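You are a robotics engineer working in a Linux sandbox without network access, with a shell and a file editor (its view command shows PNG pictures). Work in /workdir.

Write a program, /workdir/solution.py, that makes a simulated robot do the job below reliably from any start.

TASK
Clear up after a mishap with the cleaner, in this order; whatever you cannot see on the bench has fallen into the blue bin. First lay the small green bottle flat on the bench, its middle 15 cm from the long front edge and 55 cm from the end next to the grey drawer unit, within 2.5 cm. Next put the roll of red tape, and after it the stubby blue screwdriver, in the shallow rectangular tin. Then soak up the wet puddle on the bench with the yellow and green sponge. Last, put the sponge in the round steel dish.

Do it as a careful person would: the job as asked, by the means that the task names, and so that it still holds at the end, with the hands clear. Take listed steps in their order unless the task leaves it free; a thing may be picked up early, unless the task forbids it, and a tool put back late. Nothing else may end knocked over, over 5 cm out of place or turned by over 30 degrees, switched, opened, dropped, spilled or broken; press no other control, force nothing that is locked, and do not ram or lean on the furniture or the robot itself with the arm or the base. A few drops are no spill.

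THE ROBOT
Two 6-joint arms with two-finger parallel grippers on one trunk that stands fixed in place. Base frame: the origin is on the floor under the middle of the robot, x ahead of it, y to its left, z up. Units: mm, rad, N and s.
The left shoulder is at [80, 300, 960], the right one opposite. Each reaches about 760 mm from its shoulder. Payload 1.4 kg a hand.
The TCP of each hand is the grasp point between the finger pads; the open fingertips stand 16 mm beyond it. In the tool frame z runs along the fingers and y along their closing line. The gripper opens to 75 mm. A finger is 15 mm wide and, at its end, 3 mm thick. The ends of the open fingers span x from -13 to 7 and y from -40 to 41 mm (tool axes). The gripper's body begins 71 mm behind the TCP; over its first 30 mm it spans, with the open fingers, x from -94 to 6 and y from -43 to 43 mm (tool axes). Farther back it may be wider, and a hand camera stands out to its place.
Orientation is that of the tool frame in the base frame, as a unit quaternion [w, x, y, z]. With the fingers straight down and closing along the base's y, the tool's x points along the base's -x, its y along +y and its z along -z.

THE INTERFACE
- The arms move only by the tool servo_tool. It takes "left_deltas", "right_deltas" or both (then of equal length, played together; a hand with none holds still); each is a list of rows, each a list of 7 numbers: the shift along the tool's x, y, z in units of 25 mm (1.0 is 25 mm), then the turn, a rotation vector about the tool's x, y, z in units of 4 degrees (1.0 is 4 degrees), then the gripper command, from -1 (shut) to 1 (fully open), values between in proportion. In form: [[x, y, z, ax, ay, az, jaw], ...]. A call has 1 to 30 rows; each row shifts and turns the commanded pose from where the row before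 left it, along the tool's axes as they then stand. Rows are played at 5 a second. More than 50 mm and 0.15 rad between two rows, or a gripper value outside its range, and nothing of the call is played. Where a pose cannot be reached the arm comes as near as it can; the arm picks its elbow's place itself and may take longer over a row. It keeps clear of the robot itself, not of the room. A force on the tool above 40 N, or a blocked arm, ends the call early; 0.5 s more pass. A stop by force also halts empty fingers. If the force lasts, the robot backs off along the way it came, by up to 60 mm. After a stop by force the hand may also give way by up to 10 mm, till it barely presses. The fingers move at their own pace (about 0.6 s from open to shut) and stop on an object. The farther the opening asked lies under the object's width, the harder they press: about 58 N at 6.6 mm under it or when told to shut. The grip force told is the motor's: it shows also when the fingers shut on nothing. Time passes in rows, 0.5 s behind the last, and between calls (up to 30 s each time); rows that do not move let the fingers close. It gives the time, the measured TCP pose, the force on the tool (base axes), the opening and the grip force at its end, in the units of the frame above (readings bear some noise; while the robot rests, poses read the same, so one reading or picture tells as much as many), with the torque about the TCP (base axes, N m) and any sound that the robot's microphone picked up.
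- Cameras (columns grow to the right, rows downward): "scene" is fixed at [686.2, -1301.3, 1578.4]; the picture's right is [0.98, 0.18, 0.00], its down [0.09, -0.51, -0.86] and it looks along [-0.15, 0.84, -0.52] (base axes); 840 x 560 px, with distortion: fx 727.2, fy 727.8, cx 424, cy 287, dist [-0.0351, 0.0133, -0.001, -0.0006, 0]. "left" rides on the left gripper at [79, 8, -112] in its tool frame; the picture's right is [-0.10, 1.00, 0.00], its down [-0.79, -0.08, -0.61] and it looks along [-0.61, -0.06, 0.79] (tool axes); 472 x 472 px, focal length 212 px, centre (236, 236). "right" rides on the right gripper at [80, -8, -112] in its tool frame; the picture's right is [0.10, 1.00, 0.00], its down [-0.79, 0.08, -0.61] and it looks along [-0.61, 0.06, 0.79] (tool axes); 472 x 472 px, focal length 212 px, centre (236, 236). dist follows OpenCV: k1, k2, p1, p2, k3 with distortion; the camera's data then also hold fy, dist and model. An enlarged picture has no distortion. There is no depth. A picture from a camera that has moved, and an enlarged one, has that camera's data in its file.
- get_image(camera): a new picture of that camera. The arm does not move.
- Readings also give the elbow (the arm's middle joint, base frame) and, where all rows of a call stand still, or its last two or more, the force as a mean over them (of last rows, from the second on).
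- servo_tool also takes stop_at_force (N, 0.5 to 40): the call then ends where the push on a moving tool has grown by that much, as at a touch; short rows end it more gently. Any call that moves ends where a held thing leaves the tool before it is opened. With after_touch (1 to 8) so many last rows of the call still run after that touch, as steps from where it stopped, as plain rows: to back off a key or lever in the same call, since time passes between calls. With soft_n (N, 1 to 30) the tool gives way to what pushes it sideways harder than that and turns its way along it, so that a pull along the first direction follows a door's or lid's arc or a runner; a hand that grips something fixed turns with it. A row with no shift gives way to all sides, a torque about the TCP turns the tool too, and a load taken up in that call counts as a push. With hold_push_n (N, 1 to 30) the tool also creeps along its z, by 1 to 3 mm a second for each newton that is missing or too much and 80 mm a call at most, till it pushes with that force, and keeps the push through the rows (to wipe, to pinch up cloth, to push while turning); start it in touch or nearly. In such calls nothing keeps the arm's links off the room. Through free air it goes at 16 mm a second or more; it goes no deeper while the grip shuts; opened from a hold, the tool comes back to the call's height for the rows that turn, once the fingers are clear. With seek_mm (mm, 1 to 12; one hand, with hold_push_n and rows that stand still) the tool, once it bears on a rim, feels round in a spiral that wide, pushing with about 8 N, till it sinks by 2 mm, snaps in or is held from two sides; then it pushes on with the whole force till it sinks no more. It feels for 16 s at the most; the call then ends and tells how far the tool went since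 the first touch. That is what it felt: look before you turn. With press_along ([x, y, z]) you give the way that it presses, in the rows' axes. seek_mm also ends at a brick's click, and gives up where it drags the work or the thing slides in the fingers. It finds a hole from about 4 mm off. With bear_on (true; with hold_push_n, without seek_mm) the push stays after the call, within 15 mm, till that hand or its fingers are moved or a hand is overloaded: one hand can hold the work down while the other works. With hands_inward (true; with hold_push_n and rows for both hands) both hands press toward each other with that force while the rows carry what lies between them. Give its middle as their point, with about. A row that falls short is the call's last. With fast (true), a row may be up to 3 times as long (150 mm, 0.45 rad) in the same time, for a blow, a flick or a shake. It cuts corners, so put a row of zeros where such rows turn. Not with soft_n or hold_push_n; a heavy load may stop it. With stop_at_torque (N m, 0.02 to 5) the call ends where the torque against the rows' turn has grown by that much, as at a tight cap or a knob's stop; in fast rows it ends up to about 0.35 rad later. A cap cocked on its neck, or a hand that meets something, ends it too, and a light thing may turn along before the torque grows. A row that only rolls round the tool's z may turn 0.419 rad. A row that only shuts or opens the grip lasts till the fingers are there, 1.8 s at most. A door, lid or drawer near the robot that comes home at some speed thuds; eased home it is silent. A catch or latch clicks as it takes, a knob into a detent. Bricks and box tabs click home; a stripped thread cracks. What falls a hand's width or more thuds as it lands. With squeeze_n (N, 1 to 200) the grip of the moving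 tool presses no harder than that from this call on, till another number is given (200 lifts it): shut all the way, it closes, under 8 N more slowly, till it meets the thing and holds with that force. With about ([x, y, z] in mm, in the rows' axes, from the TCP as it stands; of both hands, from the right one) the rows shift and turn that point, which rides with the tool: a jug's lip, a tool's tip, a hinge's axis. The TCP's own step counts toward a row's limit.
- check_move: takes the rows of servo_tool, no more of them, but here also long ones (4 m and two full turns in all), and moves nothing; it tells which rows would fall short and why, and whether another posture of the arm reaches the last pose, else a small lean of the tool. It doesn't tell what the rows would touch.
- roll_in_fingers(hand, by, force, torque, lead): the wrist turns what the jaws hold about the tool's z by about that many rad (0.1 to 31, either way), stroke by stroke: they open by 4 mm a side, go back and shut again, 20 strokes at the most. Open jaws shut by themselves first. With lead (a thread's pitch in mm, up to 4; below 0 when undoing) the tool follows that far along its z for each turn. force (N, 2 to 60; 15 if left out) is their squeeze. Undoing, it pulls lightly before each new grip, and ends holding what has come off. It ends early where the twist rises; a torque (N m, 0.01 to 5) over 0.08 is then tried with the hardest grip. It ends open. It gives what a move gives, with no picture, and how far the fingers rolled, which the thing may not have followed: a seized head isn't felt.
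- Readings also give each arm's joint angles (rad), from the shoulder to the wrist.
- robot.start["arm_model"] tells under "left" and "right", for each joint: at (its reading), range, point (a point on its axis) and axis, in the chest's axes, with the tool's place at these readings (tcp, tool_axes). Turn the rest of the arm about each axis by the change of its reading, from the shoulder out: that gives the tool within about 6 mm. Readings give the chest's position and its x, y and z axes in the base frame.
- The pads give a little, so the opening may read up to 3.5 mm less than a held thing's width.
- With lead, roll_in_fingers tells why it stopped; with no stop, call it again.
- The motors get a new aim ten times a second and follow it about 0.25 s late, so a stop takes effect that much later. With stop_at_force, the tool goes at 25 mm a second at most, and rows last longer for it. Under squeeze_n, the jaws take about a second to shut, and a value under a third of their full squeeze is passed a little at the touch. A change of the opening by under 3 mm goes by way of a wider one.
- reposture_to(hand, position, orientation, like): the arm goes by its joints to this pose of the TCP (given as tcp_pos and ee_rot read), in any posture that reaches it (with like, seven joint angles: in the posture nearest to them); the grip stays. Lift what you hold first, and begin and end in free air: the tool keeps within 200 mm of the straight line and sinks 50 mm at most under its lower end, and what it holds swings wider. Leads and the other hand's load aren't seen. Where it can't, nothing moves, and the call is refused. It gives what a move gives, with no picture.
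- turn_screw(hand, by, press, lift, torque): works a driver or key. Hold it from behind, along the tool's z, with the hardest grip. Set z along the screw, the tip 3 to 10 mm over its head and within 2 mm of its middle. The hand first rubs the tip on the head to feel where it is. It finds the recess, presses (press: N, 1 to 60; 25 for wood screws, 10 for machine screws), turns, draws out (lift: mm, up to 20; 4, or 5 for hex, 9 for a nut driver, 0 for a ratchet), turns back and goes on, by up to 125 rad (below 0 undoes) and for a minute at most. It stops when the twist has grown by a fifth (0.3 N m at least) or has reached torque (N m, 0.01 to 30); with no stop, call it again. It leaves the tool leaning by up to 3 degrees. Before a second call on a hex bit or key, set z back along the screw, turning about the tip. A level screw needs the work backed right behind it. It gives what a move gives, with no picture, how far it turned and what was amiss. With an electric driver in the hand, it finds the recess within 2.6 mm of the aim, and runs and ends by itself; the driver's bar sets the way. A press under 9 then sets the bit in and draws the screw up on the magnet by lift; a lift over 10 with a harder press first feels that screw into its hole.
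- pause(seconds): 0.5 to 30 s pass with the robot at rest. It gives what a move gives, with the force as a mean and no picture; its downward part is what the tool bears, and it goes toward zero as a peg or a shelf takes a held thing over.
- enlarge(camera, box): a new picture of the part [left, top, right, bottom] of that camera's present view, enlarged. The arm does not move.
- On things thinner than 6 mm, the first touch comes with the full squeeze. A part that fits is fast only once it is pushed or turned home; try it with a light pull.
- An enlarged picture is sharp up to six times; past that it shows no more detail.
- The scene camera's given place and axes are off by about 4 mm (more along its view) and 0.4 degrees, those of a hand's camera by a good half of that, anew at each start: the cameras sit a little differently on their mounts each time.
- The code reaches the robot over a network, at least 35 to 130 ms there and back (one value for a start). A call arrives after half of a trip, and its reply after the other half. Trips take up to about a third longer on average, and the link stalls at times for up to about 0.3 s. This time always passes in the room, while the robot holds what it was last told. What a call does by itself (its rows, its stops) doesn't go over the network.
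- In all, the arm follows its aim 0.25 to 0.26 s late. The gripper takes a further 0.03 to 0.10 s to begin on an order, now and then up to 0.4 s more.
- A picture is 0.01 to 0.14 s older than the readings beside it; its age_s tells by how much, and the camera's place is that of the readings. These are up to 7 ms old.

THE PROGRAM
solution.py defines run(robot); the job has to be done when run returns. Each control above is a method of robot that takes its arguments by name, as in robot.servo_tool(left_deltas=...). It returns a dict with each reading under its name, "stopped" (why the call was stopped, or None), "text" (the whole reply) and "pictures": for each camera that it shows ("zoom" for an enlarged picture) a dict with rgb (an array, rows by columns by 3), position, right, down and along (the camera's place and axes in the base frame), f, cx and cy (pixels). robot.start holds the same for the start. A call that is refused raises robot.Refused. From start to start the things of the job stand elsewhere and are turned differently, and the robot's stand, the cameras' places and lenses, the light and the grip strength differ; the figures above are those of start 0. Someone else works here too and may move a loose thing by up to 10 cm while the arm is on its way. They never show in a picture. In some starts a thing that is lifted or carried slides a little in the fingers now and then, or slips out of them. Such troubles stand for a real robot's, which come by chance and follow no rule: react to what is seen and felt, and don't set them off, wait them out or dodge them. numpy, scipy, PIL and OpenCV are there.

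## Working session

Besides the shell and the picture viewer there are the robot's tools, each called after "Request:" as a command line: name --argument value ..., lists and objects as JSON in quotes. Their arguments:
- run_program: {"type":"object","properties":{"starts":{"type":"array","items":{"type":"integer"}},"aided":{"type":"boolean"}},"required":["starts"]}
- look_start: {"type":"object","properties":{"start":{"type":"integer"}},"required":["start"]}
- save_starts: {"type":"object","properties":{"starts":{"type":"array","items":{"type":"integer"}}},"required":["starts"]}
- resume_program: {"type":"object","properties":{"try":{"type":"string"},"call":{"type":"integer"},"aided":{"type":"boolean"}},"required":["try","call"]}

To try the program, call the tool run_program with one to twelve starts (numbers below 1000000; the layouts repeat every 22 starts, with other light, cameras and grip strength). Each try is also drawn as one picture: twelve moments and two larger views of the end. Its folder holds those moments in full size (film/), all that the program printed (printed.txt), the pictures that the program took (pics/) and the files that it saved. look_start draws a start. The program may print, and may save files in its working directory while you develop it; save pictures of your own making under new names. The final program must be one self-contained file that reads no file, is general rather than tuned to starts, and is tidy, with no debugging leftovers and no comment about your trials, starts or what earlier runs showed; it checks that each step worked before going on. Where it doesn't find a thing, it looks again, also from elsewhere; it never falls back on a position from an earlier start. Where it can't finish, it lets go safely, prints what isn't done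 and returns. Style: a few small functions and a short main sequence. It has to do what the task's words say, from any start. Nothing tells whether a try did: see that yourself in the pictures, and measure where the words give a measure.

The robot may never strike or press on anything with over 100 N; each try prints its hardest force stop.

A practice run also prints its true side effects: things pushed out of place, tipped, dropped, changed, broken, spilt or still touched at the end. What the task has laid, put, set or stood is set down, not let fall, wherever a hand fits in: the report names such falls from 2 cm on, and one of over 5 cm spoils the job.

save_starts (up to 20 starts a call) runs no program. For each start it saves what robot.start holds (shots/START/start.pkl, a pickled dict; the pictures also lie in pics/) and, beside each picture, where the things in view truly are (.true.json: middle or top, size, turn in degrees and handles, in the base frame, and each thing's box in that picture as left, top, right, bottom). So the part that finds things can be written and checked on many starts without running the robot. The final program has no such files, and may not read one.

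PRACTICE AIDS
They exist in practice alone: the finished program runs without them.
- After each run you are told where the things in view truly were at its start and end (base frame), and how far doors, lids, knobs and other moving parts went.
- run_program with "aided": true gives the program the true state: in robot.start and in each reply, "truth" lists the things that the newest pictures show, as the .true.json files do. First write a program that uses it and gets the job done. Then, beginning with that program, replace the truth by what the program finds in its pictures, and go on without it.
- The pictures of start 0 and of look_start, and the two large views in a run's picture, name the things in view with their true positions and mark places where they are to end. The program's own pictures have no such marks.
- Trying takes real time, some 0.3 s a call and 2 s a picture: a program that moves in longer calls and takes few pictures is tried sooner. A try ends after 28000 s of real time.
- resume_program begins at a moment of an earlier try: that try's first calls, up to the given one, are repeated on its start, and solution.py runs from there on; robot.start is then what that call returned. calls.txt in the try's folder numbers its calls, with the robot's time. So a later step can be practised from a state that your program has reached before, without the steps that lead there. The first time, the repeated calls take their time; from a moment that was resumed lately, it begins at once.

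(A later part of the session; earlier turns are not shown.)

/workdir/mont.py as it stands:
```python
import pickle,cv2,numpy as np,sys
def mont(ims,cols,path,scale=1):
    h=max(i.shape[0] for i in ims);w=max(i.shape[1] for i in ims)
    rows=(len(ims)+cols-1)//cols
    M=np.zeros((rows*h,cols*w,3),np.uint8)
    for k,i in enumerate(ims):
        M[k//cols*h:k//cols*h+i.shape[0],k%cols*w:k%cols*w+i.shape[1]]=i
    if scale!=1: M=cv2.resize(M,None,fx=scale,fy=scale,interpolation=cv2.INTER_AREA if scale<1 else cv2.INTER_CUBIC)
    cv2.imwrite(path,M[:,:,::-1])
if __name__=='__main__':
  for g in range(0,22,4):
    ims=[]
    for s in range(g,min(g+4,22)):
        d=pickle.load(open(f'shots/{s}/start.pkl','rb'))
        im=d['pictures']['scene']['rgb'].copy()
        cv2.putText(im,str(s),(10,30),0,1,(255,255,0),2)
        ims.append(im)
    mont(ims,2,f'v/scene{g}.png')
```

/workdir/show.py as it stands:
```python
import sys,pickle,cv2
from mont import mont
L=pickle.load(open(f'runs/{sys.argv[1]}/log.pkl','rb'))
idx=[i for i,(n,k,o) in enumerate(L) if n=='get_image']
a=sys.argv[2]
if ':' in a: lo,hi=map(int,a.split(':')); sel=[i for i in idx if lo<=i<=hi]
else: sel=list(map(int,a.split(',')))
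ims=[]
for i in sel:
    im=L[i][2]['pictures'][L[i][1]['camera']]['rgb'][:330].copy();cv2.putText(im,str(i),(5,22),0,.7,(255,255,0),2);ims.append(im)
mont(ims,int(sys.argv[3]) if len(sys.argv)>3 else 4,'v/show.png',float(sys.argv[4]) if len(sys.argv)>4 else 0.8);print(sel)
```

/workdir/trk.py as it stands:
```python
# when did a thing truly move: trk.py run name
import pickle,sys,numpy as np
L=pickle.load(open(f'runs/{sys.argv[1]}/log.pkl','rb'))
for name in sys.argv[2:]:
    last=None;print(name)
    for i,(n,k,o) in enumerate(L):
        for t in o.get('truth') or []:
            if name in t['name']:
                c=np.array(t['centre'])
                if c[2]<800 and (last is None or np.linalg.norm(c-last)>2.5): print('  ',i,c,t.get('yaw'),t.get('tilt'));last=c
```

Request:
run_program --starts '[0,1,2,4,9,16]' --aided true

```text
start 0: the program ran to its end; ended at 368 s after 255 calls; force stops 0; side effects: green bottle was dropped, not set down; cleaner bottle was let fall 6 cm into its place; picture: runs/028_start0/film.png
truly, at the start (base frame, mm): cleaner bottle middle [534.0, -229.0, 786.0], turned -166.0 degrees; wide bench top top [650.0, -120.0, 760.0], turned -90.0 degrees; insulating tape middle [591.0, -168.0, 773.0], turned -90.0 degrees; cleaner tin middle [603.0, -484.0, 776.0], turned -100.0 degrees; stubby screwdriver middle [510.0, -140.0, 780.0], turned -90.0 degrees; sponge middle [658.0, 113.0, 776.0]; screw dish middle [616.0, 317.0, 781.0], turned -5.0 degrees; bottle cap middle [521.0, -179.0, 786.0], turned -166.0 degrees; steel bin middle [570.0, -180.0, 802.0], turned -90.0 degrees; core offcut middle [625.0, -261.0, 767.0], turned 8.0 degrees; core offcut middle [564.0, -90.0, 767.0], turned 109.0 degrees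; core offcut middle [624.0, -96.0, 767.0], turned -71.0 degrees; choke core middle [756.0, -347.0, 778.0], turned -125.0 degrees; copper coil middle [752.0, -360.0, 778.0], turned -125.0 degrees; dust brush middle [750.0, 230.0, 768.0], turned -86.0 degrees; copper coil middle [766.0, -339.0, 778.0], turned -125.0 degrees
truly, at the end (base frame, mm): cleaner bottle middle [505.0, 49.0, 782.0], turned -120.0 degrees; wide bench top top [650.0, -120.0, 760.0], turned -90.0 degrees; insulating tape middle [633.0, -152.0, 773.0], turned -104.0 degrees; cleaner tin middle [603.0, -484.0, 776.0], turned -100.0 degrees; stubby screwdriver middle [594.0, -99.0, 778.0], turned -78.0 degrees; sponge middle [658.0, 113.0, 776.0]; screw dish middle [616.0, 317.0, 781.0], turned -5.0 degrees; bottle cap middle [550.0, 22.0, 782.0], turned -120.0 degrees; core offcut middle [618.0, -75.0, 767.0], turned 89.0 degrees; core offcut middle [650.0, -91.0, 767.0], turned -89.0 degrees; steel bin middle [586.0, -168.0, 802.0], turned -94.0 degrees; dust brush middle [750.0, 230.0, 768.0], turned -86.0 degrees; thumb screw middle [792.0, 50.0, 849.0], turned -90.0 degrees; sleeved loom middle [839.0, 246.0, 768.0]; core offcut middle [634.0, -254.0, 767.0], turned 5.0 degrees; supply hood middle [850.0, 0.0, 804.0], turned -90.0 degrees
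truly, parts that move: scrap scale tare button slides from 0 (shut) to 2 (open) mm: -0 at the start, -0 to -0 on the way, -0 at the end; supply rocker switch turns from -11 (shut) to 11 (open) degrees: -11 at the start, -11 to -11 on the way, -11 at the end
DROPPED bottle wall 0
Trying again, because the bottle had to be drawn to a better place.
DROPPED bottle wall 0
Trying again, because the bottle had to be drawn to a better place.
Trying again, because something is under the right hand.
Trying again, because something is under the right hand.
Trying again, because something is under the right hand.
Trying again, because something is under the right hand.
Trying again, because something is under the right hand.
Trying again, because something is under the right hand.
Trying again, because something is under the right hand.
Trying again, because something is under the right hand.
Trying again, because something is under the right hand.
Stopped, because the bottle could not be put in its place. Not done: lay the bottle flat, put the tape in the tin, put the screwdriver in the tin, soak up the puddle, put the sponge in the dish, check the bottle.

start 1: the program ran to its end; ended at 502 s after 282 calls; force stops 0; side effects: none; picture: runs/028_start1/film.png
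truly, at the start (base frame, mm): cleaner bottle middle [484.0, -229.0, 786.0], turned -166.0 degrees; insulating tape middle [541.0, -168.0, 773.0], turned -90.0 degrees; cleaner tin middle [510.0, -471.0, 776.0], turned 146.0 degrees; stubby screwdriver middle [460.0, -140.0, 780.0], turned -90.0 degrees; sponge middle [619.0, 39.0, 776.0]; screw dish middle [478.0, 295.0, 781.0], turned 92.0 degrees; bottle cap middle [471.0, -179.0, 786.0], turned -166.0 degrees; steel bin middle [520.0, -180.0, 802.0], turned -90.0 degrees; core offcut middle [575.0, -261.0, 767.0], turned 8.0 degrees; core offcut middle [514.0, -90.0, 767.0], turned 109.0 degrees; choke core middle [706.0, -347.0, 778.0], turned -125.0 degrees; copper coil middle [702.0, -360.0, 778.0], turned -125.0 degrees; dust brush middle [700.0, 230.0, 768.0], turned -86.0 degrees; copper coil middle [716.0, -339.0, 778.0], turned -125.0 degrees; steel yoke middle [731.0, -365.0, 778.0], turned -125.0 degrees; copper coil middle [715.0, -429.0, 778.0], turned -70.0 degrees
truly, at the end (base frame, mm): cleaner bottle middle [453.0, 45.0, 782.0], turned 135.0 degrees; wide bench top top [600.0, -120.0, 760.0], turned -90.0 degrees; insulating tape middle [527.0, -500.0, 773.0], turned -28.0 degrees; cleaner tin middle [513.0, -472.0, 776.0], turned 141.0 degrees; stubby screwdriver middle [494.0, -467.0, 784.0], turned -85.0 degrees; sponge middle [619.0, 39.0, 776.0]; screw dish middle [478.0, 295.0, 781.0], turned 92.0 degrees; core offcut middle [574.0, -261.0, 767.0], turned 9.0 degrees; steel bin middle [518.0, -180.0, 802.0], turned -89.0 degrees; copper coil middle [702.0, -360.0, 778.0], turned -125.0 degrees; choke core middle [715.0, -442.0, 778.0], turned -70.0 degrees; choke core middle [706.0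, -347.0, 778.0], turned -125.0 degrees; copper coil middle [715.0, -429.0, 778.0], turned -70.0 degrees; copper coil middle [723.0, -452.0, 778.0], turned -70.0 degrees; copper coil middle [716.0, -339.0, 778.0], turned -125.0 degrees; steel yoke middle [731.0, -365.0, 778.0], turned -125.0 degrees
DROPPED bottle wall 0
Trying again, because the bottle had to be drawn to a better place.
DROPPED bottle wall 0
Trying again, because the bottle had to be drawn to a better place.
DROPPED screwdriver wall 0
DROPPED screwdriver wall 2
Trying again, because the screwdriver had to be drawn to a better place.
Stopped, because test over. Not done: soak up the puddle, put the sponge in the dish, check the bottle.

start 2: the program ran to its end; ended at 573 s after 336 calls; force stops 0; side effects: none; picture: runs/028_start2/film.png
truly, at the start (base frame, mm): cleaner bottle middle [484.0, -179.0, 786.0], turned -166.0 degrees; insulating tape middle [541.0, -118.0, 773.0], turned -90.0 degrees; cleaner tin middle [528.0, -404.0, 776.0], turned -110.0 degrees; stubby screwdriver middle [460.0, -90.0, 780.0], turned -90.0 degrees; sponge middle [630.0, 97.0, 776.0]; screw dish middle [451.0, 340.0, 781.0], turned 15.0 degrees; bottle cap middle [471.0, -129.0, 786.0], turned -166.0 degrees; core offcut middle [575.0, -211.0, 767.0], turned 8.0 degrees; steel bin middle [520.0, -130.0, 802.0], turned -90.0 degrees; core offcut middle [514.0, -40.0, 767.0], turned 109.0 degrees; copper coil middle [702.0, -310.0, 778.0], turned -125.0 degrees; choke core middle [706.0, -297.0, 778.0], turned -125.0 degrees; dust brush middle [700.0, 280.0, 768.0], turned -86.0 degrees; core offcut middle [574.0, -46.0, 767.0], turned -71.0 degrees; copper coil middle [716.0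, -289.0, 778.0], turned -125.0 degrees; copper coil middle [715.0, -379.0, 778.0], turned -70.0 degrees
truly, at the end (base frame, mm): cleaner bottle middle [448.0, 100.0, 782.0], turned 135.0 degrees; wide bench top top [600.0, -70.0, 760.0], turned -90.0 degrees; insulating tape middle [524.0, -371.0, 773.0], turned -57.0 degrees; cleaner tin middle [527.0, -400.0, 776.0], turned -105.0 degrees; stubby screwdriver middle [531.0, -412.0, 788.0], turned 95.0 degrees; sponge middle [630.0, 97.0, 776.0]; screw dish middle [451.0, 340.0, 781.0], turned 15.0 degrees; core offcut middle [582.0, -211.0, 767.0], turned 0.0 degrees; choke core middle [715.0, -392.0, 778.0], turned -70.0 degrees; copper coil middle [715.0, -379.0, 778.0], turned -70.0 degrees; steel bin middle [520.0, -130.0, 802.0], turned -90.0 degrees; copper coil middle [702.0, -310.0, 778.0], turned -125.0 degrees; copper coil middle [723.0, -402.0, 778.0], turned -70.0 degrees; choke core middle [706.0, -297.0, 778.0], turned -125.0 degrees; copper coil middle [716.0, -289.0, 778.0], turned -125.0 degrees; steel yoke middle [744.0, -381.0, 778.0], turned -70.0 degrees
truly, parts that move: supply rocker switch turns from -11 (shut) to 11 (open) degrees: -11 at the start, -11 to -11 on the way, -11 at the end
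DROPPED bottle wall 3
Trying again, because the bottle had to be drawn to a better place.
DROPPED bottle wall 0
Trying again, because the bottle had to be drawn to a better place.
DROPPED screwdriver wall 0
Trying again, because the screwdriver had to be drawn to a better place.
DROPPED screwdriver wall 3
Trying again, because the screwdriver had to be drawn to a better place.
Trying again, because the screwdriver is not where it was.
Trying again, because the screwdriver is not where it was.
Trying again, because the right arm was stopped: stopped in row 5 (right hand): the held thing left the tool; the commanded pose is now the measured one.
Trying again, because the screwdriver is not where it was.
Trying again, because the screwdriver is not where it was.
Trying again, because the screwdriver had to be drawn to a better place.
Stopped, because test over. Not done: soak up the puddle, put the sponge in the dish, check the bottle.

start 4: the program ran to its end; ended at 356 s after 169 calls; force stops 0; side effects: none; picture: runs/028_start4/film.png
truly, at the start (base frame, mm): cleaner bottle middle [434.0, -179.0, 786.0], turned -166.0 degrees; wide bench top top [550.0, -70.0, 760.0], turned -90.0 degrees; insulating tape middle [491.0, -118.0, 773.0], turned -90.0 degrees; cleaner tin middle [526.0, -332.0, 776.0], turned -82.0 degrees; stubby screwdriver middle [410.0, -90.0, 780.0], turned -90.0 degrees; sponge middle [591.0, 75.0, 776.0]; screw dish middle [397.0, 353.0, 781.0], turned 17.0 degrees; core offcut middle [525.0, -211.0, 767.0], turned 8.0 degrees; bottle cap middle [421.0, -129.0, 786.0], turned -166.0 degrees; steel bin middle [470.0, -130.0, 802.0], turned -90.0 degrees; copper coil middle [652.0, -310.0, 778.0], turned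 -125.0 degrees; choke core middle [656.0, -297.0, 778.0], turned -125.0 degrees; dust brush middle [650.0, 280.0, 768.0], turned -86.0 degrees; copper coil middle [666.0, -289.0, 778.0], turned -125.0 degrees; core offcut middle [464.0, -40.0, 767.0], turned 109.0 degrees; copper coil middle [665.0, -379.0, 778.0], turned -70.0 degrees
truly, at the end (base frame, mm): cleaner bottle middle [480.0, -94.0, 786.0], turned -150.0 degrees; wide bench top top [550.0, -70.0, 760.0], turned -90.0 degrees; insulating tape middle [547.0, -111.0, 773.0], turned -103.0 degrees; cleaner tin middle [526.0, -332.0, 776.0], turned -82.0 degrees; stubby screwdriver middle [505.0, -62.0, 780.0], turned -78.0 degrees; sponge middle [591.0, 75.0, 776.0]; screw dish middle [397.0, 353.0, 781.0], turned 17.0 degrees; steel bin middle [509.0, -125.0, 802.0], turned -93.0 degrees; bottle cap middle [506.0, -139.0, 786.0], turned -150.0 degrees; core offcut middle [530.0, -31.0, 767.0], turned 94.0 degrees; core offcut middle [568.0, -44.0, 767.0], turned -75.0 degrees; core offcut middle [559.0, -209.0, 767.0], turned 5.0 degrees; pliers middle [704.0, -178.0, 768.0], turned -15.0 degrees; thumb screw middle [692.0, 100.0, 849.0], turned -90.0 degrees; choke core middle [656.0, -297.0, 778.0], turned -125.0 degrees; copper coil middle [666.0, -289.0, 778.0], turned -125.0 degrees
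truly, parts that move: supply rocker switch turns from -11 (shut) to 11 (open) degrees: -11 at the start, -11 to -11 on the way, -11 at the end; scrap scale tare button slides from 0 (shut) to 2 (open) mm: -0 at the start, -0 to -0 on the way, -0 at the end
DROPPED bottle wall 0
Trying again, because the bottle had to be drawn to a better place.
Trying again, because the bottle had to be drawn to a better place.
Trying again, because something is under the right hand.
Trying again, because something is under the right hand.
Trying again, because something is under the right hand.
Trying again, because something is under the right hand.
Trying again, because something is under the right hand.
Trying again, because something is under the right hand.
Trying again, because something is under the right hand.
Trying again, because something is under the right hand.
Stopped, because the bottle could not be put in its place. Not done: lay the bottle flat, put the tape in the tin, put the screwdriver in the tin, soak up the puddle, put the sponge in the dish, check the bottle.

start 9: the program ran to its end; ended at 566 s after 287 calls; force stops 0; side effects: none; picture: runs/028_start9/film.png
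truly, at the start (base frame, mm): cleaner bottle middle [434.0, -229.0, 786.0], turned -166.0 degrees; insulating tape middle [491.0, -168.0, 773.0], turned -90.0 degrees; cleaner tin middle [480.0, -546.0, 776.0], turned -68.0 degrees; stubby screwdriver middle [410.0, -140.0, 780.0], turned -90.0 degrees; sponge middle [596.0, 52.0, 776.0]; screw dish middle [496.0, 314.0, 781.0], turned -58.0 degrees; bottle cap middle [421.0, -179.0, 786.0], turned -166.0 degrees; steel bin middle [470.0, -180.0, 802.0], turned -90.0 degrees; core offcut middle [525.0, -261.0, 767.0], turned 8.0 degrees; core offcut middle [464.0, -90.0, 767.0], turned 109.0 degrees; core offcut middle [524.0, -96.0, 767.0], turned -71.0 degrees; choke core middle [656.0, -347.0, 778.0], turned -125.0 degrees; copper coil middle [652.0, -360.0, 778.0], turned -125.0 degrees; dust brush middle [650.0, 230.0, 768.0], turned -86.0 degrees; copper coil middle [666.0, -339.0, 778.0], turned -125.0 degrees; steel yoke middle [681.0, -365.0, 778.0], turned -125.0 degrees
truly, at the end (base frame, mm): cleaner bottle middle [399.0, 49.0, 782.0], turned -119.0 degrees; wide bench top top [550.0, -120.0, 760.0], turned -90.0 degrees; insulating tape middle [479.0, -574.0, 773.0], turned 180.0 degrees; cleaner tin middle [479.0, -544.0, 776.0], turned -70.0 degrees; stubby screwdriver middle [477.0, -531.0, 787.0], turned -105.0 degrees; sponge middle [596.0, 52.0, 776.0]; screw dish middle [496.0, 314.0, 781.0], turned -58.0 degrees; core offcut middle [522.0, -260.0, 767.0], turned 8.0 degrees; copper coil middle [652.0, -360.0, 778.0], turned -125.0 degrees; choke core middle [665.0, -442.0, 778.0], turned -70.0 degrees; steel bin middle [467.0, -178.0, 802.0], turned -91.0 degrees; copper coil middle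 [665.0, -429.0, 778.0], turned -70.0 degrees; choke core middle [656.0, -347.0, 778.0], turned -125.0 degrees; copper coil middle [673.0, -452.0, 778.0], turned -70.0 degrees; copper coil middle [666.0, -339.0, 778.0], turned -125.0 degrees; steel yoke middle [681.0, -365.0, 778.0], turned -125.0 degrees
truly, parts that move: supply rocker switch turns from -11 (shut) to 11 (open) degrees: -11 at the start, -11 to -11 on the way, -11 at the end; scrap scale tare button slides from 0 (shut) to 2 (open) mm: -0 at the start, -0 to -0 on the way, -0 at the end
DROPPED bottle wall 3
Trying again, because the bottle had to be drawn to a better place.
DROPPED bottle wall 1
Trying again, because the bottle had to be drawn to a better place.
DROPPED screwdriver wall 0
Trying again, because the screwdriver had to be drawn to a better place.
Trying again, because the screwdriver had to be drawn to a better place.
DROPPED screwdriver wall 0
Trying again, because something is under the right hand.
Stopped, because test over. Not done: soak up the puddle, put the sponge in the dish, check the bottle.

start 16: the program ran to its end; ended at 501 s after 294 calls; force stops 0; side effects: none; picture: runs/028_start16/film.png
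truly, at the start (base frame, mm): cleaner bottle middle [484.0, -279.0, 786.0], turned -166.0 degrees; insulating tape middle [541.0, -218.0, 773.0], turned -90.0 degrees; cleaner tin middle [566.0, -542.0, 776.0], turned 159.0 degrees; stubby screwdriver middle [460.0, -190.0, 780.0], turned -90.0 degrees; sponge middle [643.0, -9.0, 776.0]; screw dish middle [544.0, 269.0, 781.0], turned -73.0 degrees; bottle cap middle [471.0, -229.0, 786.0], turned -166.0 degrees; steel bin middle [520.0, -230.0, 802.0], turned -90.0 degrees; core offcut middle [575.0, -311.0, 767.0], turned 8.0 degrees; core offcut middle [514.0, -140.0, 767.0], turned 109.0 degrees; core offcut middle [574.0, -146.0, 767.0], turned -71.0 degrees; choke core middle [706.0, -397.0, 778.0], turned -125.0 degrees; copper coil middle [702.0, -410.0, 778.0], turned -125.0 degrees; dust brush middle [700.0, 180.0, 768.0], turned -86.0 degrees; copper coil middle [716.0, -389.0, 778.0], turned -125.0 degrees; pliers middle [754.0, -278.0, 768.0], turned -15.0 degrees
truly, at the end (base frame, mm): cleaner bottle middle [455.0, -5.0, 781.0], turned -135.0 degrees; wide bench top top [600.0, -170.0, 760.0], turned -90.0 degrees; insulating tape middle [541.0, -518.0, 773.0], turned -22.0 degrees; cleaner tin middle [560.0, -538.0, 776.0], turned 159.0 degrees; stubby screwdriver middle [566.0, -550.0, 781.0], turned 138.0 degrees; sponge middle [643.0, -9.0, 776.0]; screw dish middle [544.0, 269.0, 781.0], turned -73.0 degrees; core offcut middle [592.0, -313.0, 767.0], turned 5.0 degrees; steel bin middle [542.0, -229.0, 802.0], turned -93.0 degrees; copper coil middle [702.0, -410.0, 778.0], turned -125.0 degrees; choke core middle [706.0, -397.0, 778.0], turned -125.0 degrees; choke core middle [715.0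, -492.0, 778.0], turned -70.0 degrees; copper coil middle [715.0, -479.0, 778.0], turned -70.0 degrees; copper coil middle [716.0, -389.0, 778.0], turned -125.0 degrees; copper coil middle [723.0, -502.0, 778.0], turned -70.0 degrees; steel yoke middle [731.0, -415.0, 778.0], turned -125.0 degrees
truly, parts that move: scrap scale tare button slides from 0 (shut) to 2 (open) mm: -0 at the start, -0 to -0 on the way, -0 at the end
DROPPED bottle wall 3
DROPPED bottle wall 2
Trying again, because the bottle had to be drawn to a better place.
Trying again, because the bottle had to be drawn to a better place.
Trying again, because the screwdriver had to be drawn to a better place.
Trying again, because the screwdriver had to be drawn to a better place.
DROPPED screwdriver wall 0
Trying again, because the screwdriver had to be drawn to a better place.
DROPPED screwdriver wall 2
Stopped, because test over. Not done: soak up the puddle, put the sponge in the dish, check the bottle.
```

```bash
cd /workdir && export OMP_NUM_THREADS=1 OPENBLAS_NUM_THREADS=1 && sed -i 's/if name in t\[.name.\]:/if name in t["name"] and "centre" in t:/; s/c\[2\]<800/c[2]<830/' trk.py && awk '$1>=30 && $1<=112' runs/028_start4/dev.txt | grep -v " look \|trim" | cut -c1-140 && python3 trk.py 028_start4 "cleaner bottle" "steel bin" && python3 show.py 028_start4 30:125 7 0.58
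```

```text
 30 jaws r [403. -80. 875.] [98. 25.  4.] d [0. 0. 0.] F [-2. -1.  1.] o 62.3 sp 60
 31 move r [406. -79. 903.] [98. 25.  3.] d [3. 1. 3.] F [ 5.  3. -0.] o 62.3 sp 46
 31 PRINT DROPPED bottle wall 0
 32 move r [402. -85. 936.] [32.  5. -7.] d [-1.  2. -4.] F [-5. -3. -2.] o 62.3 sp 7
 33 spot bottle 0.46  [ 399. -120.] 261 err [ 4. -1.] 27 z799 tilt 114  FOUND form 0 rival 0.00
 33 spot blue bin 0.62  [ 470. -132.] 90 err [ 0. -2.] 0 z802 tilt 0  FOUND form 0 rival 0.35
 33 spot tape 0.88  [ 490. -120.] 0 err [-1. -2.] 0 z773 tilt 0  FOUND form 0 rival 0.00
 33 spot screwdriver 0.23 LOW [507. -54.] 237 err [97. 12.] -33 z780 tilt 0  MISSED form 1 rival 0.21
 34 move r [ 401. -120.  944.] [28.  4. -7.] d [ 2. -1.  4.] F [8. 5. 2.] o 62.3 sp 10
 35 spot bottle 0.44  [ 399. -120.] 261 err [ 4. -1.] 27 z799 tilt 114  FOUND form 0 rival 0.00
 35 spot blue bin 0.67  [ 470. -132.] 90 err [ 0. -2.] 0 z802 tilt 0  FOUND form 0 rival 0.32
 35 spot tape 0.81  [ 490. -120.] 0 err [-1. -2.] 0 z773 tilt 0  FOUND form 0 rival 0.00
 35 spot screwdriver 0.22 LOW [512. -41.] 210 err [102.  25.] -60 z780 tilt 0  MISSED form 1 rival 0.22
 36 jaws r [ 399. -119.  943.] [28.  4. -7.] d [0. 0. 0.] F [ 0.  1. -1.] o 0.0 sp 10
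 37 move r [ 391. -117.  897.] [77. 21. 11.] d [-2. -3. -3.] F [-4. -1. -1.] o 0.0 sp 5
 38 confirm bottle 0.54  [ 393. -119.] 274 err [-2.  0.] 40 z799 tilt 114  seen 1.00
 39 move r [ 398. -112.  856.] [91. 19. 15.] d [1. 2. 2.] F [-6. -2.  0.] o 0.0 sp 10
 41 confirm bottle 0.54  [ 388. -118.] 279 err [-7.  1.] 45 z799 tilt 114  seen 0.94
 42 move r [ 387. -114.  835.] [96. 18. 17.] d [-0.  0.  0.] F [-1. -2.  2.] o 0.0 sp 16
 43 move r [ 377. -116.  822.] [96. 18. 18.] d [-4. -1. 10.] F [4. 2. 6.] o 0.0 sp 23
 44 move r [ 405. -113.  822.] [95. 17. 20.] d [-10.  -2.  -0.] F [-1.  0.  3.] o 0.0 sp -2
 48 PRINT Trying again, because the bottle had to be drawn to a better place.
 50 move r [ 425. -107.  852.] [97. 20. 13.] d [ 4.  1. -1.] F [ 5.  2. -0.] o 0.0 sp 6
 51 move r [ 424. -109.  901.] [98. 21.  9.] d [ 2. -1.  1.] F [ 1.  1. -1.] o 0.0 sp 0
 52 move r [ 415. -112.  941.] [28.  5. -7.] d [-0.  3.  1.] F [9. 5. 2.] o 0.0 sp 4
 53 spot bottle 0.52  [ 445. -110.] 266 err [ 4. -1.] 87 z795 tilt 109  FOUND form 0 rival 0.00
 53 spot blue bin 0.60  [ 506. -127.] 86 err [-2. -2.] -0 z802 tilt 0  FOUND form 0 rival 0.34
 53 spot tape 0.86  [ 529. -116.] 0 err [-1. -2.] 0 z773 tilt 0  FOUND form 0 rival 0.00
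 53 spot screwdriver 0.21 LOW [410. -14.] 298 err [-51.  41.] 20 z780 tilt 0  MISSED form 1 rival 0.16
 54 jaws r [ 416. -115.  940.] [28.  5. -6.] d [0. 0. 0.] F [4. 2. 2.] o 0.0 sp 3
 55 move r [ 436. -106.  899.] [84. 14.  4.] d [-0. -2. -1.] F [-3.  0.  1.] o 0.0 sp 2
 56 confirm bottle 0.61  [ 440. -110.] 276 err [-1. -1.] 97 z795 tilt 109  seen 1.00
 57 move r [ 429. -105.  858.] [95. 14.  8.] d [-2. -0.  0.] F [-9. -4. -1.] o 0.0 sp 17
 58 confirm bottle 0.61  [ 439. -109.] 276 err [-2.  0.] 97 z795 tilt 109  seen 0.93
 59 move r [ 428. -104.  838.] [95. 14.  7.] d [0. 1. 1.] F [ 1. -0.  1.] o 0.0 sp 32
 60 move r [ 422. -105.  814.] [95. 14.  8.] d [-3. -0.  1.] F [ 0. -0.  3.] o 0.0 sp 44
 63 move r [ 462. -103.  814.] [95. 14.  8.] d [-2. -3.  3.] F [-12.  -5.   0.] o 0.0 sp 20
 64 PRINT Trying again, because the bottle had to be drawn to a better place.
 66 move r [471. -97. 844.] [96. 15.  6.] d [ 8.  3. -4.] F [-2. -1. -2.] o 0.0 sp 10
 67 move r [ 465. -100.  902.] [96. 17.  2.] d [2. 0. 2.] F [7. 3. 1.] o 0.0 sp 2
 68 move r [432. -30. 940.] [ 26.   7. -11.] d [-0.  5.  0.] F [-6. -4. -4.] o 0.0 sp -0
 69 spot bottle 0.67  [480. -95.] 299 err [-0. -1.] 179 z786 tilt 90  FOUND form 0 rival 0.00
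 69 spot blue bin 0.45  [ 507. -127.] 86 err [-1. -2.] -0 z802 tilt 0  FOUND form 0 rival 0.37
 69 spot tape 0.71  [ 545. -113.] 0 err [ 0. -1.] 0 z773 tilt 0  FOUND form 0 rival 0.00
 69 spot screwdriver 0.32 LOW [499. -38.] 275 err [-0.  2.] -7 z780 tilt 0  MISSED form 0 rival 0.29
 69 PLAN bottle 21.3 (-10, 0, 22) 0 10 [480. -95. 764. 299.  -3.] [ 507. -127.  764.   30.   -6.] loc [0. 0.] 304
 70 jaws r [436. -33. 943.] [ 26.   8. -12.] d [0. 0. 0.] F [1. 0. 0.] o 62.2 sp 1
 71 move r [474. -88. 897.] [-60.  -7.  -8.] d [-1. -2. -3.] F [-6. -2. -2.] o 62.2 sp -1
 72 confirm bottle 0.54  [480. -96.] 299 err [-0. -2.] 179 z786 tilt 90  seen 1.00
 73 move r [476. -87. 837.] [-61. -10.  -3.] d [2. 1. 2.] F [ 1. -0.  2.] o 62.2 sp 2
 76 confirm bottle 0.47  [479. -96.] 301 err [-1. -2.] -179 z786 tilt 90  seen 1.00
 77 move r [471. -89. 814.] [-59. -10.  -3.] d [-0. -0. -1.] F [-6. -4.  1.] o 62.2 sp 10
 78 move r [473. -89. 801.] [-59. -10.  -3.] d [ 3.  0. 11.] F [-3. -1.  4.] o 62.0 sp 19
 79 PRINT Trying again, because something is under the right hand.
 81 move r [469. -88. 814.] [-59. -10.  -2.] d [ -3.  -1. -21.] F [-4. -2. -2.] o 61.7 sp 8
 82 move r [474. -88. 903.] [-60.  -6.  -9.] d [ 2. -0.  3.] F [7. 5. 2.] o 61.7 sp 2
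 83 move r [ 512. -169.  940.] [ 25.   5. -14.] d [-2. -1. -0.] F [ 1.  1. -2.] o 61.7 sp 1
 84 spot bottle 0.83  [481. -95.] 299 err [ 1. -1.] 179 z786 tilt 90  FOUND form 0 rival 0.00
 84 spot blue bin 0.66  [ 508. -127.] 86 err [ 0. -2.] -0 z802 tilt 0  FOUND form 0 rival 0.34
 84 spot tape 0.78  [ 546. -113.] 0 err [ 0. -1.] 0 z773 tilt 0  FOUND form 0 rival 0.00
 84 spot screwdriver 0.30 LOW [501. -27.] 268 err [ 2. 12.] -14 z780 tilt 0  MISSED form 1 rival 0.28
 84 PLAN bottle 21.3 (-10, 0, 22) 0 10 [481. -95. 764. 299.  -3.] [ 508. -127.  764.   30.   -6.] loc [0. 0.] 304
 85 jaws r [ 512. -163.  942.] [ 25.   5. -14.] d [0. 0. 0.] F [ 0.  0. -2.] o 61.7 sp 1
 86 move r [478. -84. 900.] [-60.  -6.  -9.] d [2. 2. 0.] F [-2. -2. -1.] o 61.7 sp 2
 87 confirm bottle 0.54  [480. -96.] 299 err [-0. -2.] 179 z786 tilt 90  seen 1.00
 88 move r [477. -86. 836.] [-61. -10.  -4.] d [ 0. -0.  1.] F [-7. -4.  1.] o 61.7 sp 3
 89 confirm bottle 0.47  [479. -95.] 299 err [-1. -1.] 179 z786 tilt 90  seen 1.00
 90 move r [474. -86. 815.] [-60. -10.  -2.] d [-1. -0.  0.] F [-7. -4.  1.] o 61.7 sp 6
 91 move r [474. -86. 802.] [-60. -10.  -2.] d [-0.  0. 12.] F [6. 3. 8.] o 61.5 sp 12
 91 PRINT Trying again, because something is under the right hand.
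 93 move r [473. -86. 822.] [-61. -10.  -3.] d [ -1.  -0. -15.] F [11.  6. -0.] o 62.3 sp 9
 94 move r [475. -87. 901.] [-61.  -7.  -9.] d [ 1. -0.  1.] F [10.  5.  1.] o 62.3 sp -0
 95 move r [478. -95. 942.] [ 25.   6. -14.] d [-1.  1.  2.] F [-1. -1. -2.] o 62.3 sp 3
 96 spot bottle 0.75  [480. -96.] 299 err [ 0. -2.] 179 z786 tilt 90  FOUND form 0 rival 0.00
 96 spot blue bin 0.64  [ 508. -127.] 86 err [ 0. -2.] -0 z802 tilt 0  FOUND form 0 rival 0.31
 96 spot tape 0.74  [ 546. -113.] 0 err [ 0. -1.] 0 z773 tilt 0  FOUND form 0 rival 0.00
 96 spot screwdriver 0.35 LOW [500. -37.] 255 err [1. 2.] -27 z780 tilt 0  MISSED form 2 rival 0.29
 96 PLAN bottle 21.2 (-10, 0, 22) 0 10 [480. -96. 764. 299.  -3.] [ 508. -127.  764.   30.   -6.] loc [0. 0.] 304
 97 jaws r [479. -91. 944.] [ 25.   6. -14.] d [0. 0. 0.] F [ 1.  0. -2.] o 62.3 sp 3
 98 move r [477. -86. 898.] [-60.  -7.  -8.] d [ 2.  0. -2.] F [ 1. -0. -2.] o 62.3 sp 0
 99 confirm bottle 0.53  [480. -96.] 299 err [ 0. -2.] 179 z786 tilt 90  seen 1.00
100 move r [482. -83. 836.] [-61. -10.  -4.] d [ 2. -0.  2.] F [-6. -3.  0.] o 62.3 sp 2
101 confirm bottle 0.47  [480. -96.] 299 err [ 0. -2.] 179 z786 tilt 90  seen 1.00
102 move r [479. -83. 814.] [-60. -10.  -2.] d [-1.  1. -0.] F [-2. -1.  1.] o 62.3 sp 3
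103 move r [480. -85. 802.] [-61. -10.  -2.] d [ 1. -0. 12.] F [1. 2. 5.] o 62.2 sp 11
103 PRINT Trying again, because something is under the right hand.
105 move r [480. -85. 823.] [-61.  -9.  -3.] d [ -0.  -0. -14.] F [ 5.  3. -1.] o 62.3 sp 7
106 move r [480. -85. 900.] [-61.  -7.  -9.] d [ 0. -0. -0.] F [ 0. -1. -2.] o 62.3 sp -0
107 move r [480. -94. 942.] [ 25.   6. -14.] d [0. 2. 2.] F [-0.  0. -1.] o 62.3 sp 1
108 spot bottle 0.76  [481. -96.] 299 err [ 1. -2.] 179 z786 tilt 90  FOUND form 0 rival 0.00
108 spot blue bin 0.64  [ 508. -127.] 86 err [ 0. -2.] -0 z802 tilt 0  FOUND form 0 rival 0.31
108 spot tape 0.75  [ 546. -113.] 0 err [ 0. -1.] 0 z773 tilt 0  FOUND form 0 rival 0.00
108 spot screwdriver 0.35 LOW [501. -37.] 255 err [2. 2.] -27 z780 tilt 0  MISSED form 2 rival 0.28
108 PLAN bottle 21.3 (-10, 0, 22) 0 10 [481. -96. 764. 299.  -3.] [ 508. -127.  764.   30.   -6.] loc [0. 0.] 304
109 jaws r [481. -91. 943.] [ 25.   6. -14.] d [0. 0. 0.] F [ 0.  0. -2.] o 62.3 sp 1
110 move r [476. -87. 898.] [-60.  -7.  -8.] d [ 0. -1. -2.] F [-6. -4. -2.] o 62.3 sp 1
111 confirm bottle 0.54  [479. -96.] 301 err [-1. -2.] -179 z786 tilt 90  seen 1.00
112 move r [474. -88. 835.] [-59. -10.  -3.] d [ 1. -1.  0.] F [-8. -5. -0.] o 62.3 sp 3
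cleaner bottle
   0 [ 434. -179.  786.] -166.0 90
   25 [ 435. -178.  817.] -166.0 90
   30 [ 395. -119.  799.] -36.0 114
   44 [ 421. -115.  799.] -61.0 113
   45 [ 429. -113.  799.] -68.0 113
   47 [ 442. -110.  798.] -62.0 112
   50 [ 441. -109.  795.] -91.0 109
   60 [ 445. -109.  791.] -149.0 104
   62 [ 447. -108.  789.] -155.0 102
   63 [483. -98. 788.] -140.0 101
   66 [480. -94. 786.] -150.0 90
steel bin
   0 [ 470. -130.  802.] -90.0 0
   44 [ 494. -127.  802.] -92.0 0
   45 [ 502. -126.  802.] -92.0 0
   47 [ 508. -125.  802.] -93.0 0
[33, 35, 38, 41, 53, 56, 58, 69, 72, 76, 84, 87, 89, 96, 99, 101, 108, 111, 113, 120, 123, 125]
```

View /workdir/v/show.png

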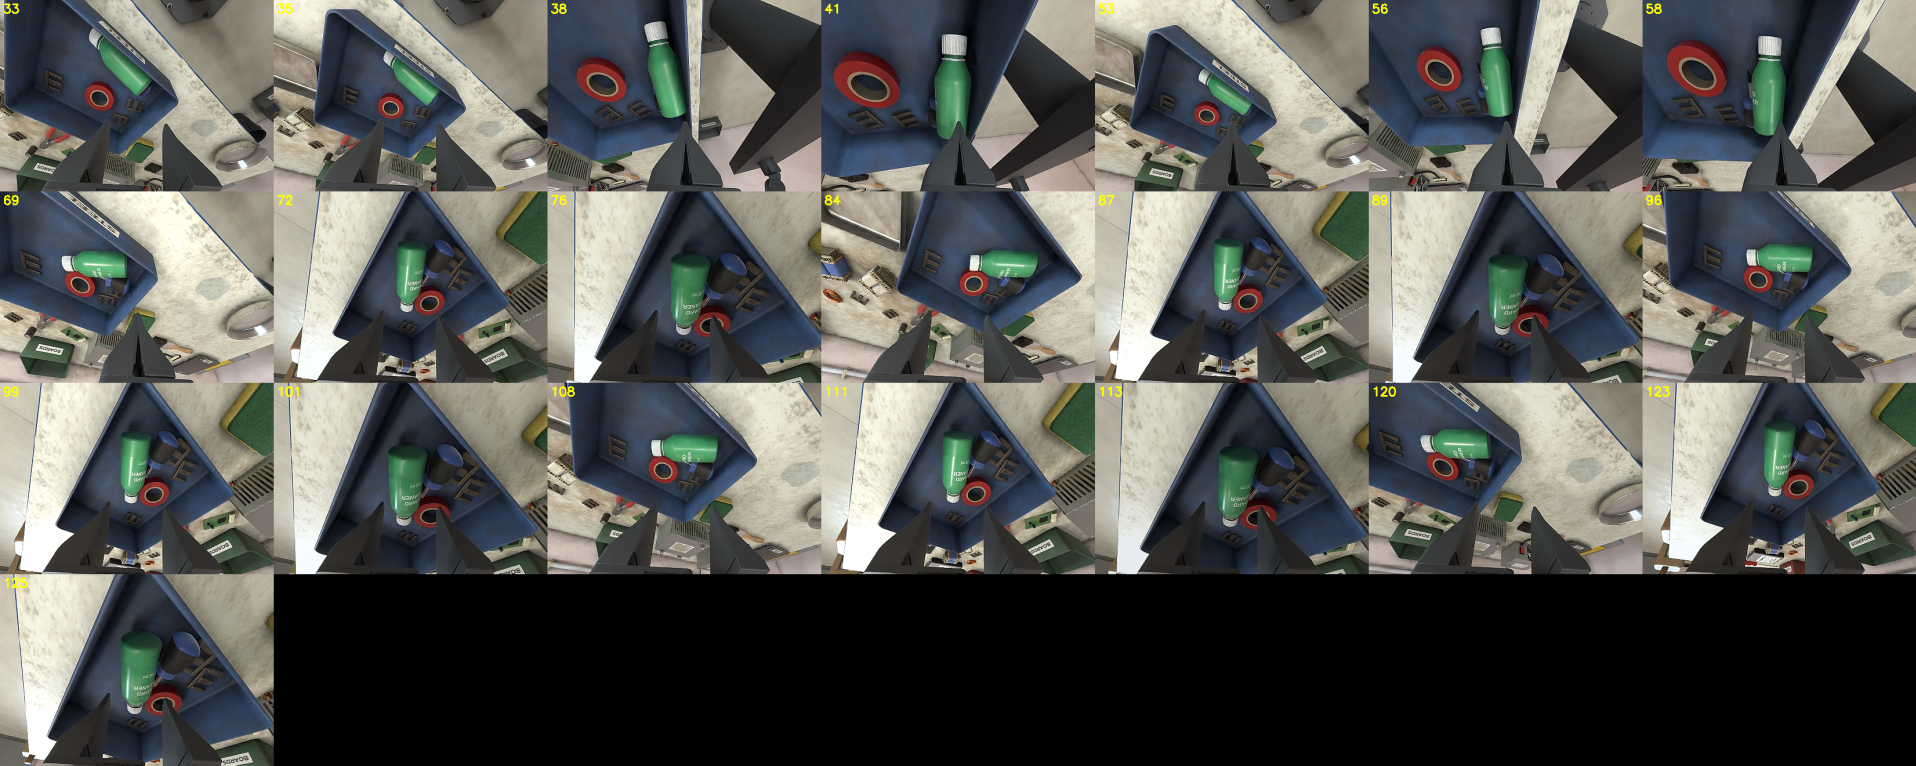

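```bash
cd /workdir && export OMP_NUM_THREADS=1 OPENBLAS_NUM_THREADS=1 && grep -n "PRINT" runs/028_start0/dev.txt | cut -c1-80 | head -8; awk '$1>=88 && $1<=175' runs/028_start0/dev.txt | grep -v " look \|trim\|spot tape\|spot screw" | cut -c1-140 && python3 trk.py 028_start0 "cleaner bottle" "steel bin" && python3 show.py 028_start0 85:185 7 0.58
```

```text
41: 34 PRINT DROPPED bottle wall 0
66: 48 PRINT Trying again, because the bottle had to be drawn to a better place.
96: 72 PRINT DROPPED bottle wall 0
131: 96 PRINT Trying again, because the bottle had to be drawn to a better place
169:127 PRINT Trying again, because something is under the right hand.
185:142 PRINT Trying again, because something is under the right hand.
201:157 PRINT Trying again, because something is under the right hand.
217:172 PRINT Trying again, because something is under the right hand.
 92 move r [ 522. -137.  814.] [103.  19.   8.] d [-8. -4.  5.] F [-14.  -3.   0.] o 0.2 sp -3
 96 PRINT Trying again, because the bottle had to be drawn to a better place.
 98 move r [ 533. -132.  842.] [104.  20.   4.] d [ 2. -1. -2.] F [-3. -1. -2.] o 0.2 sp 0
 99 move r [ 530. -130.  901.] [106.  22.  -0.] d [-1.  1.  1.] F [-2. -1. -2.] o 0.2 sp -2
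100 move r [ 518. -119.  942.] [ 23.   7. -16.] d [2. 1. 2.] F [-1. -1. -2.] o 0.2 sp 2
101 spot bottle 0.67  [ 546. -116.] 113 err [-0.  2.] -0 z786 tilt 90  FOUND form 0 rival 0.00
101 spot blue bin 0.46  [ 574. -171.] 88 err [-4.  4.] 0 z802 tilt 0  FOUND form 0 rival 0.32
101 PLAN bottle 70.9 (-10, 0, 22) 180 0 [ 546. -116.  764.  113.   12.] [498.  52. 760. 330. -12.] 
102 jaws r [ 518. -121.  944.] [ 22.   7. -16.] d [0. 0. 0.] F [6. 2. 1.] o 62.1 sp 2
103 move r [ 551. -127.  896.] [-66.   4. -10.] d [ 2. -2. -4.] F [7. 2. 1.] o 62.1 sp 8
104 confirm bottle 0.65  [ 545. -116.] 114 err [-1.  2.] 1 z786 tilt 90  seen 1.00
105 move r [ 545. -126.  841.] [-65.   5. -11.] d [1. 1. 7.] F [-10.  -2.   1.] o 62.1 sp 30
107 confirm bottle 0.60  [ 545. -115.] 113 err [-1.  3.] -0 z786 tilt 90  seen 1.00
108 move r [ 546. -124.  815.] [-68.   4. -11.] d [-1.  1.  0.] F [1. 0. 0.] o 62.1 sp 37
109 move r [ 558. -123.  801.] [-67.   5. -13.] d [ 7.  0. 10.] F [-8. -2.  4.] o 62.2 sp 34
111 jaws r [ 552. -121.  787.] [-67.   5. -11.] d [0. 0. 0.] F [6. 1. 4.] o 42.9 sp 36
112 move r [ 544. -123.  807.] [-67.   4.  -9.] d [ -8.  -2. -15.] F [ 0. -0. -3.] o 42.9 sp 31
113 move r [ 554. -123.  904.] [-67.   5. -12.] d [ 2. -2.  4.] F [ 9.  2. -0.] o 42.9 sp 10
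113 PLACE bottle 10.9 (-10, 0, 22) 180 0  [498.  52. 760. 330. -12.] 
115 move r [489.  58. 897.] [148.  11.  -7.] d [-0.  2. -3.] F [12. 10.  1.] o 42.9 sp -1
117 move r [489.  56. 858.] [149.  10.  -6.] d [ 0. -1. 12.] F [-4. -2. -1.] o 42.9 sp 4
123 move r [488.  57. 858.] [150.  10.  -6.] d [-1.  1. 27.] F [-4. -3. -1.] o 42.9 sp 4
127 PRINT Trying again, because something is under the right hand.
129 move r [487.  57. 899.] [150.  12.  -8.] d [-1. -0. -1.] F [10.  9.  0.] o 42.9 sp 3
129 PLACE bottle 11.1 (-10, 0, 22) 180 0  [498.  52. 760. 330. -12.] 
130 move r [490.  57. 906.] [150.  13.  -8.] d [1. 1. 6.] F [ 0.  1. -1.] o 42.9 sp 1
132 move r [489.  55. 862.] [150.  11.  -7.] d [ 0. -1. 16.] F [-1.  0.  1.] o 42.9 sp 6
138 move r [490.  54. 859.] [150.  10.  -7.] d [ 1. -2. 28.] F [-4. -4. -2.] o 42.9 sp 6
142 PRINT Trying again, because something is under the right hand.
144 move r [492.  53. 898.] [150.  11.  -8.] d [ 1. -1. -2.] F [ 9.  9. -0.] o 42.9 sp 2
144 PLACE bottle 11.1 (-10, 0, 22) 180 0  [498.  52. 760. 330. -12.] 
145 move r [491.  56. 908.] [150.  12.  -9.] d [2. 0. 8.] F [ 4.  4. -0.] o 42.9 sp 1
147 move r [488.  55. 858.] [150.  10.  -6.] d [-0. -1. 12.] F [-10.  -9.  -2.] o 42.9 sp 5
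153 move r [489.  55. 859.] [150.  10.  -6.] d [-0. -1. 28.] F [-3. -4. -0.] o 42.9 sp 5
157 PRINT Trying again, because something is under the right hand.
159 move r [490.  56. 898.] [150.  12.  -8.] d [ 1.  1. -2.] F [ 8.  8. -1.] o 42.9 sp 1
159 PLACE bottle 11.1 (-10, 0, 22) 180 0  [498.  52. 760. 330. -12.] 
160 move r [489.  56. 903.] [150.  12.  -8.] d [-0. -0.  3.] F [-3. -4. -4.] o 42.9 sp 0
162 move r [489.  55. 859.] [150.  11.  -6.] d [ 0. -1. 13.] F [-6. -4. -0.] o 42.9 sp 7
168 move r [488.  57. 857.] [150.  11.  -6.] d [-1.  1. 26.] F [-3. -3. -1.] o 42.9 sp 6
172 PRINT Trying again, because something is under the right hand.
174 move r [490.  58. 900.] [150.  12.  -8.] d [ 2.  1. -0.] F [ 0.  1. -2.] o 42.9 sp -1
174 PLACE bottle 11.1 (-10, 0, 22) 180 0  [498.  52. 760. 330. -12.] 
175 move r [489.  57. 900.] [150.  12.  -8.] d [-0.  0.  0.] F [6. 4. 0.] o 42.9 sp 0
cleaner bottle
   0 [ 534. -229.  786.] -166.0 90
   28 [ 533. -229.  816.] -167.0 90
   33 [ 498. -186.  795.] 5.0 109
   45 [ 504. -187.  786.] -8.0 93
   46 [ 507. -186.  785.] 8.0 91
   47 [ 550. -176.  785.] 32.0 91
   48 [ 554. -174.  785.] 34.0 91
   66 [ 549. -174.  810.] 32.0 92
   71 [ 503. -128.  786.] -176.0 90
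   87 [ 516. -127.  786.] 5.0 90
   92 [ 535. -122.  785.] 28.0 91
   93 [ 547. -116.  785.] 27.0 90
   109 [ 550. -116.  786.] -154.0 90
   111 [ 550. -110.  785.] 23.0 90
   112 [ 541. -112.  804.] 23.0 90
   253 [505.  49. 782.] -120.0 90
steel bin
   0 [ 570. -180.  802.] -90.0 0
   93 [ 578. -175.  802.] -93.0 0
   111 [ 586. -168.  802.] -94.0 0
[101, 104, 107, 116, 122, 131, 137, 146, 152, 161, 167, 176, 182]
```

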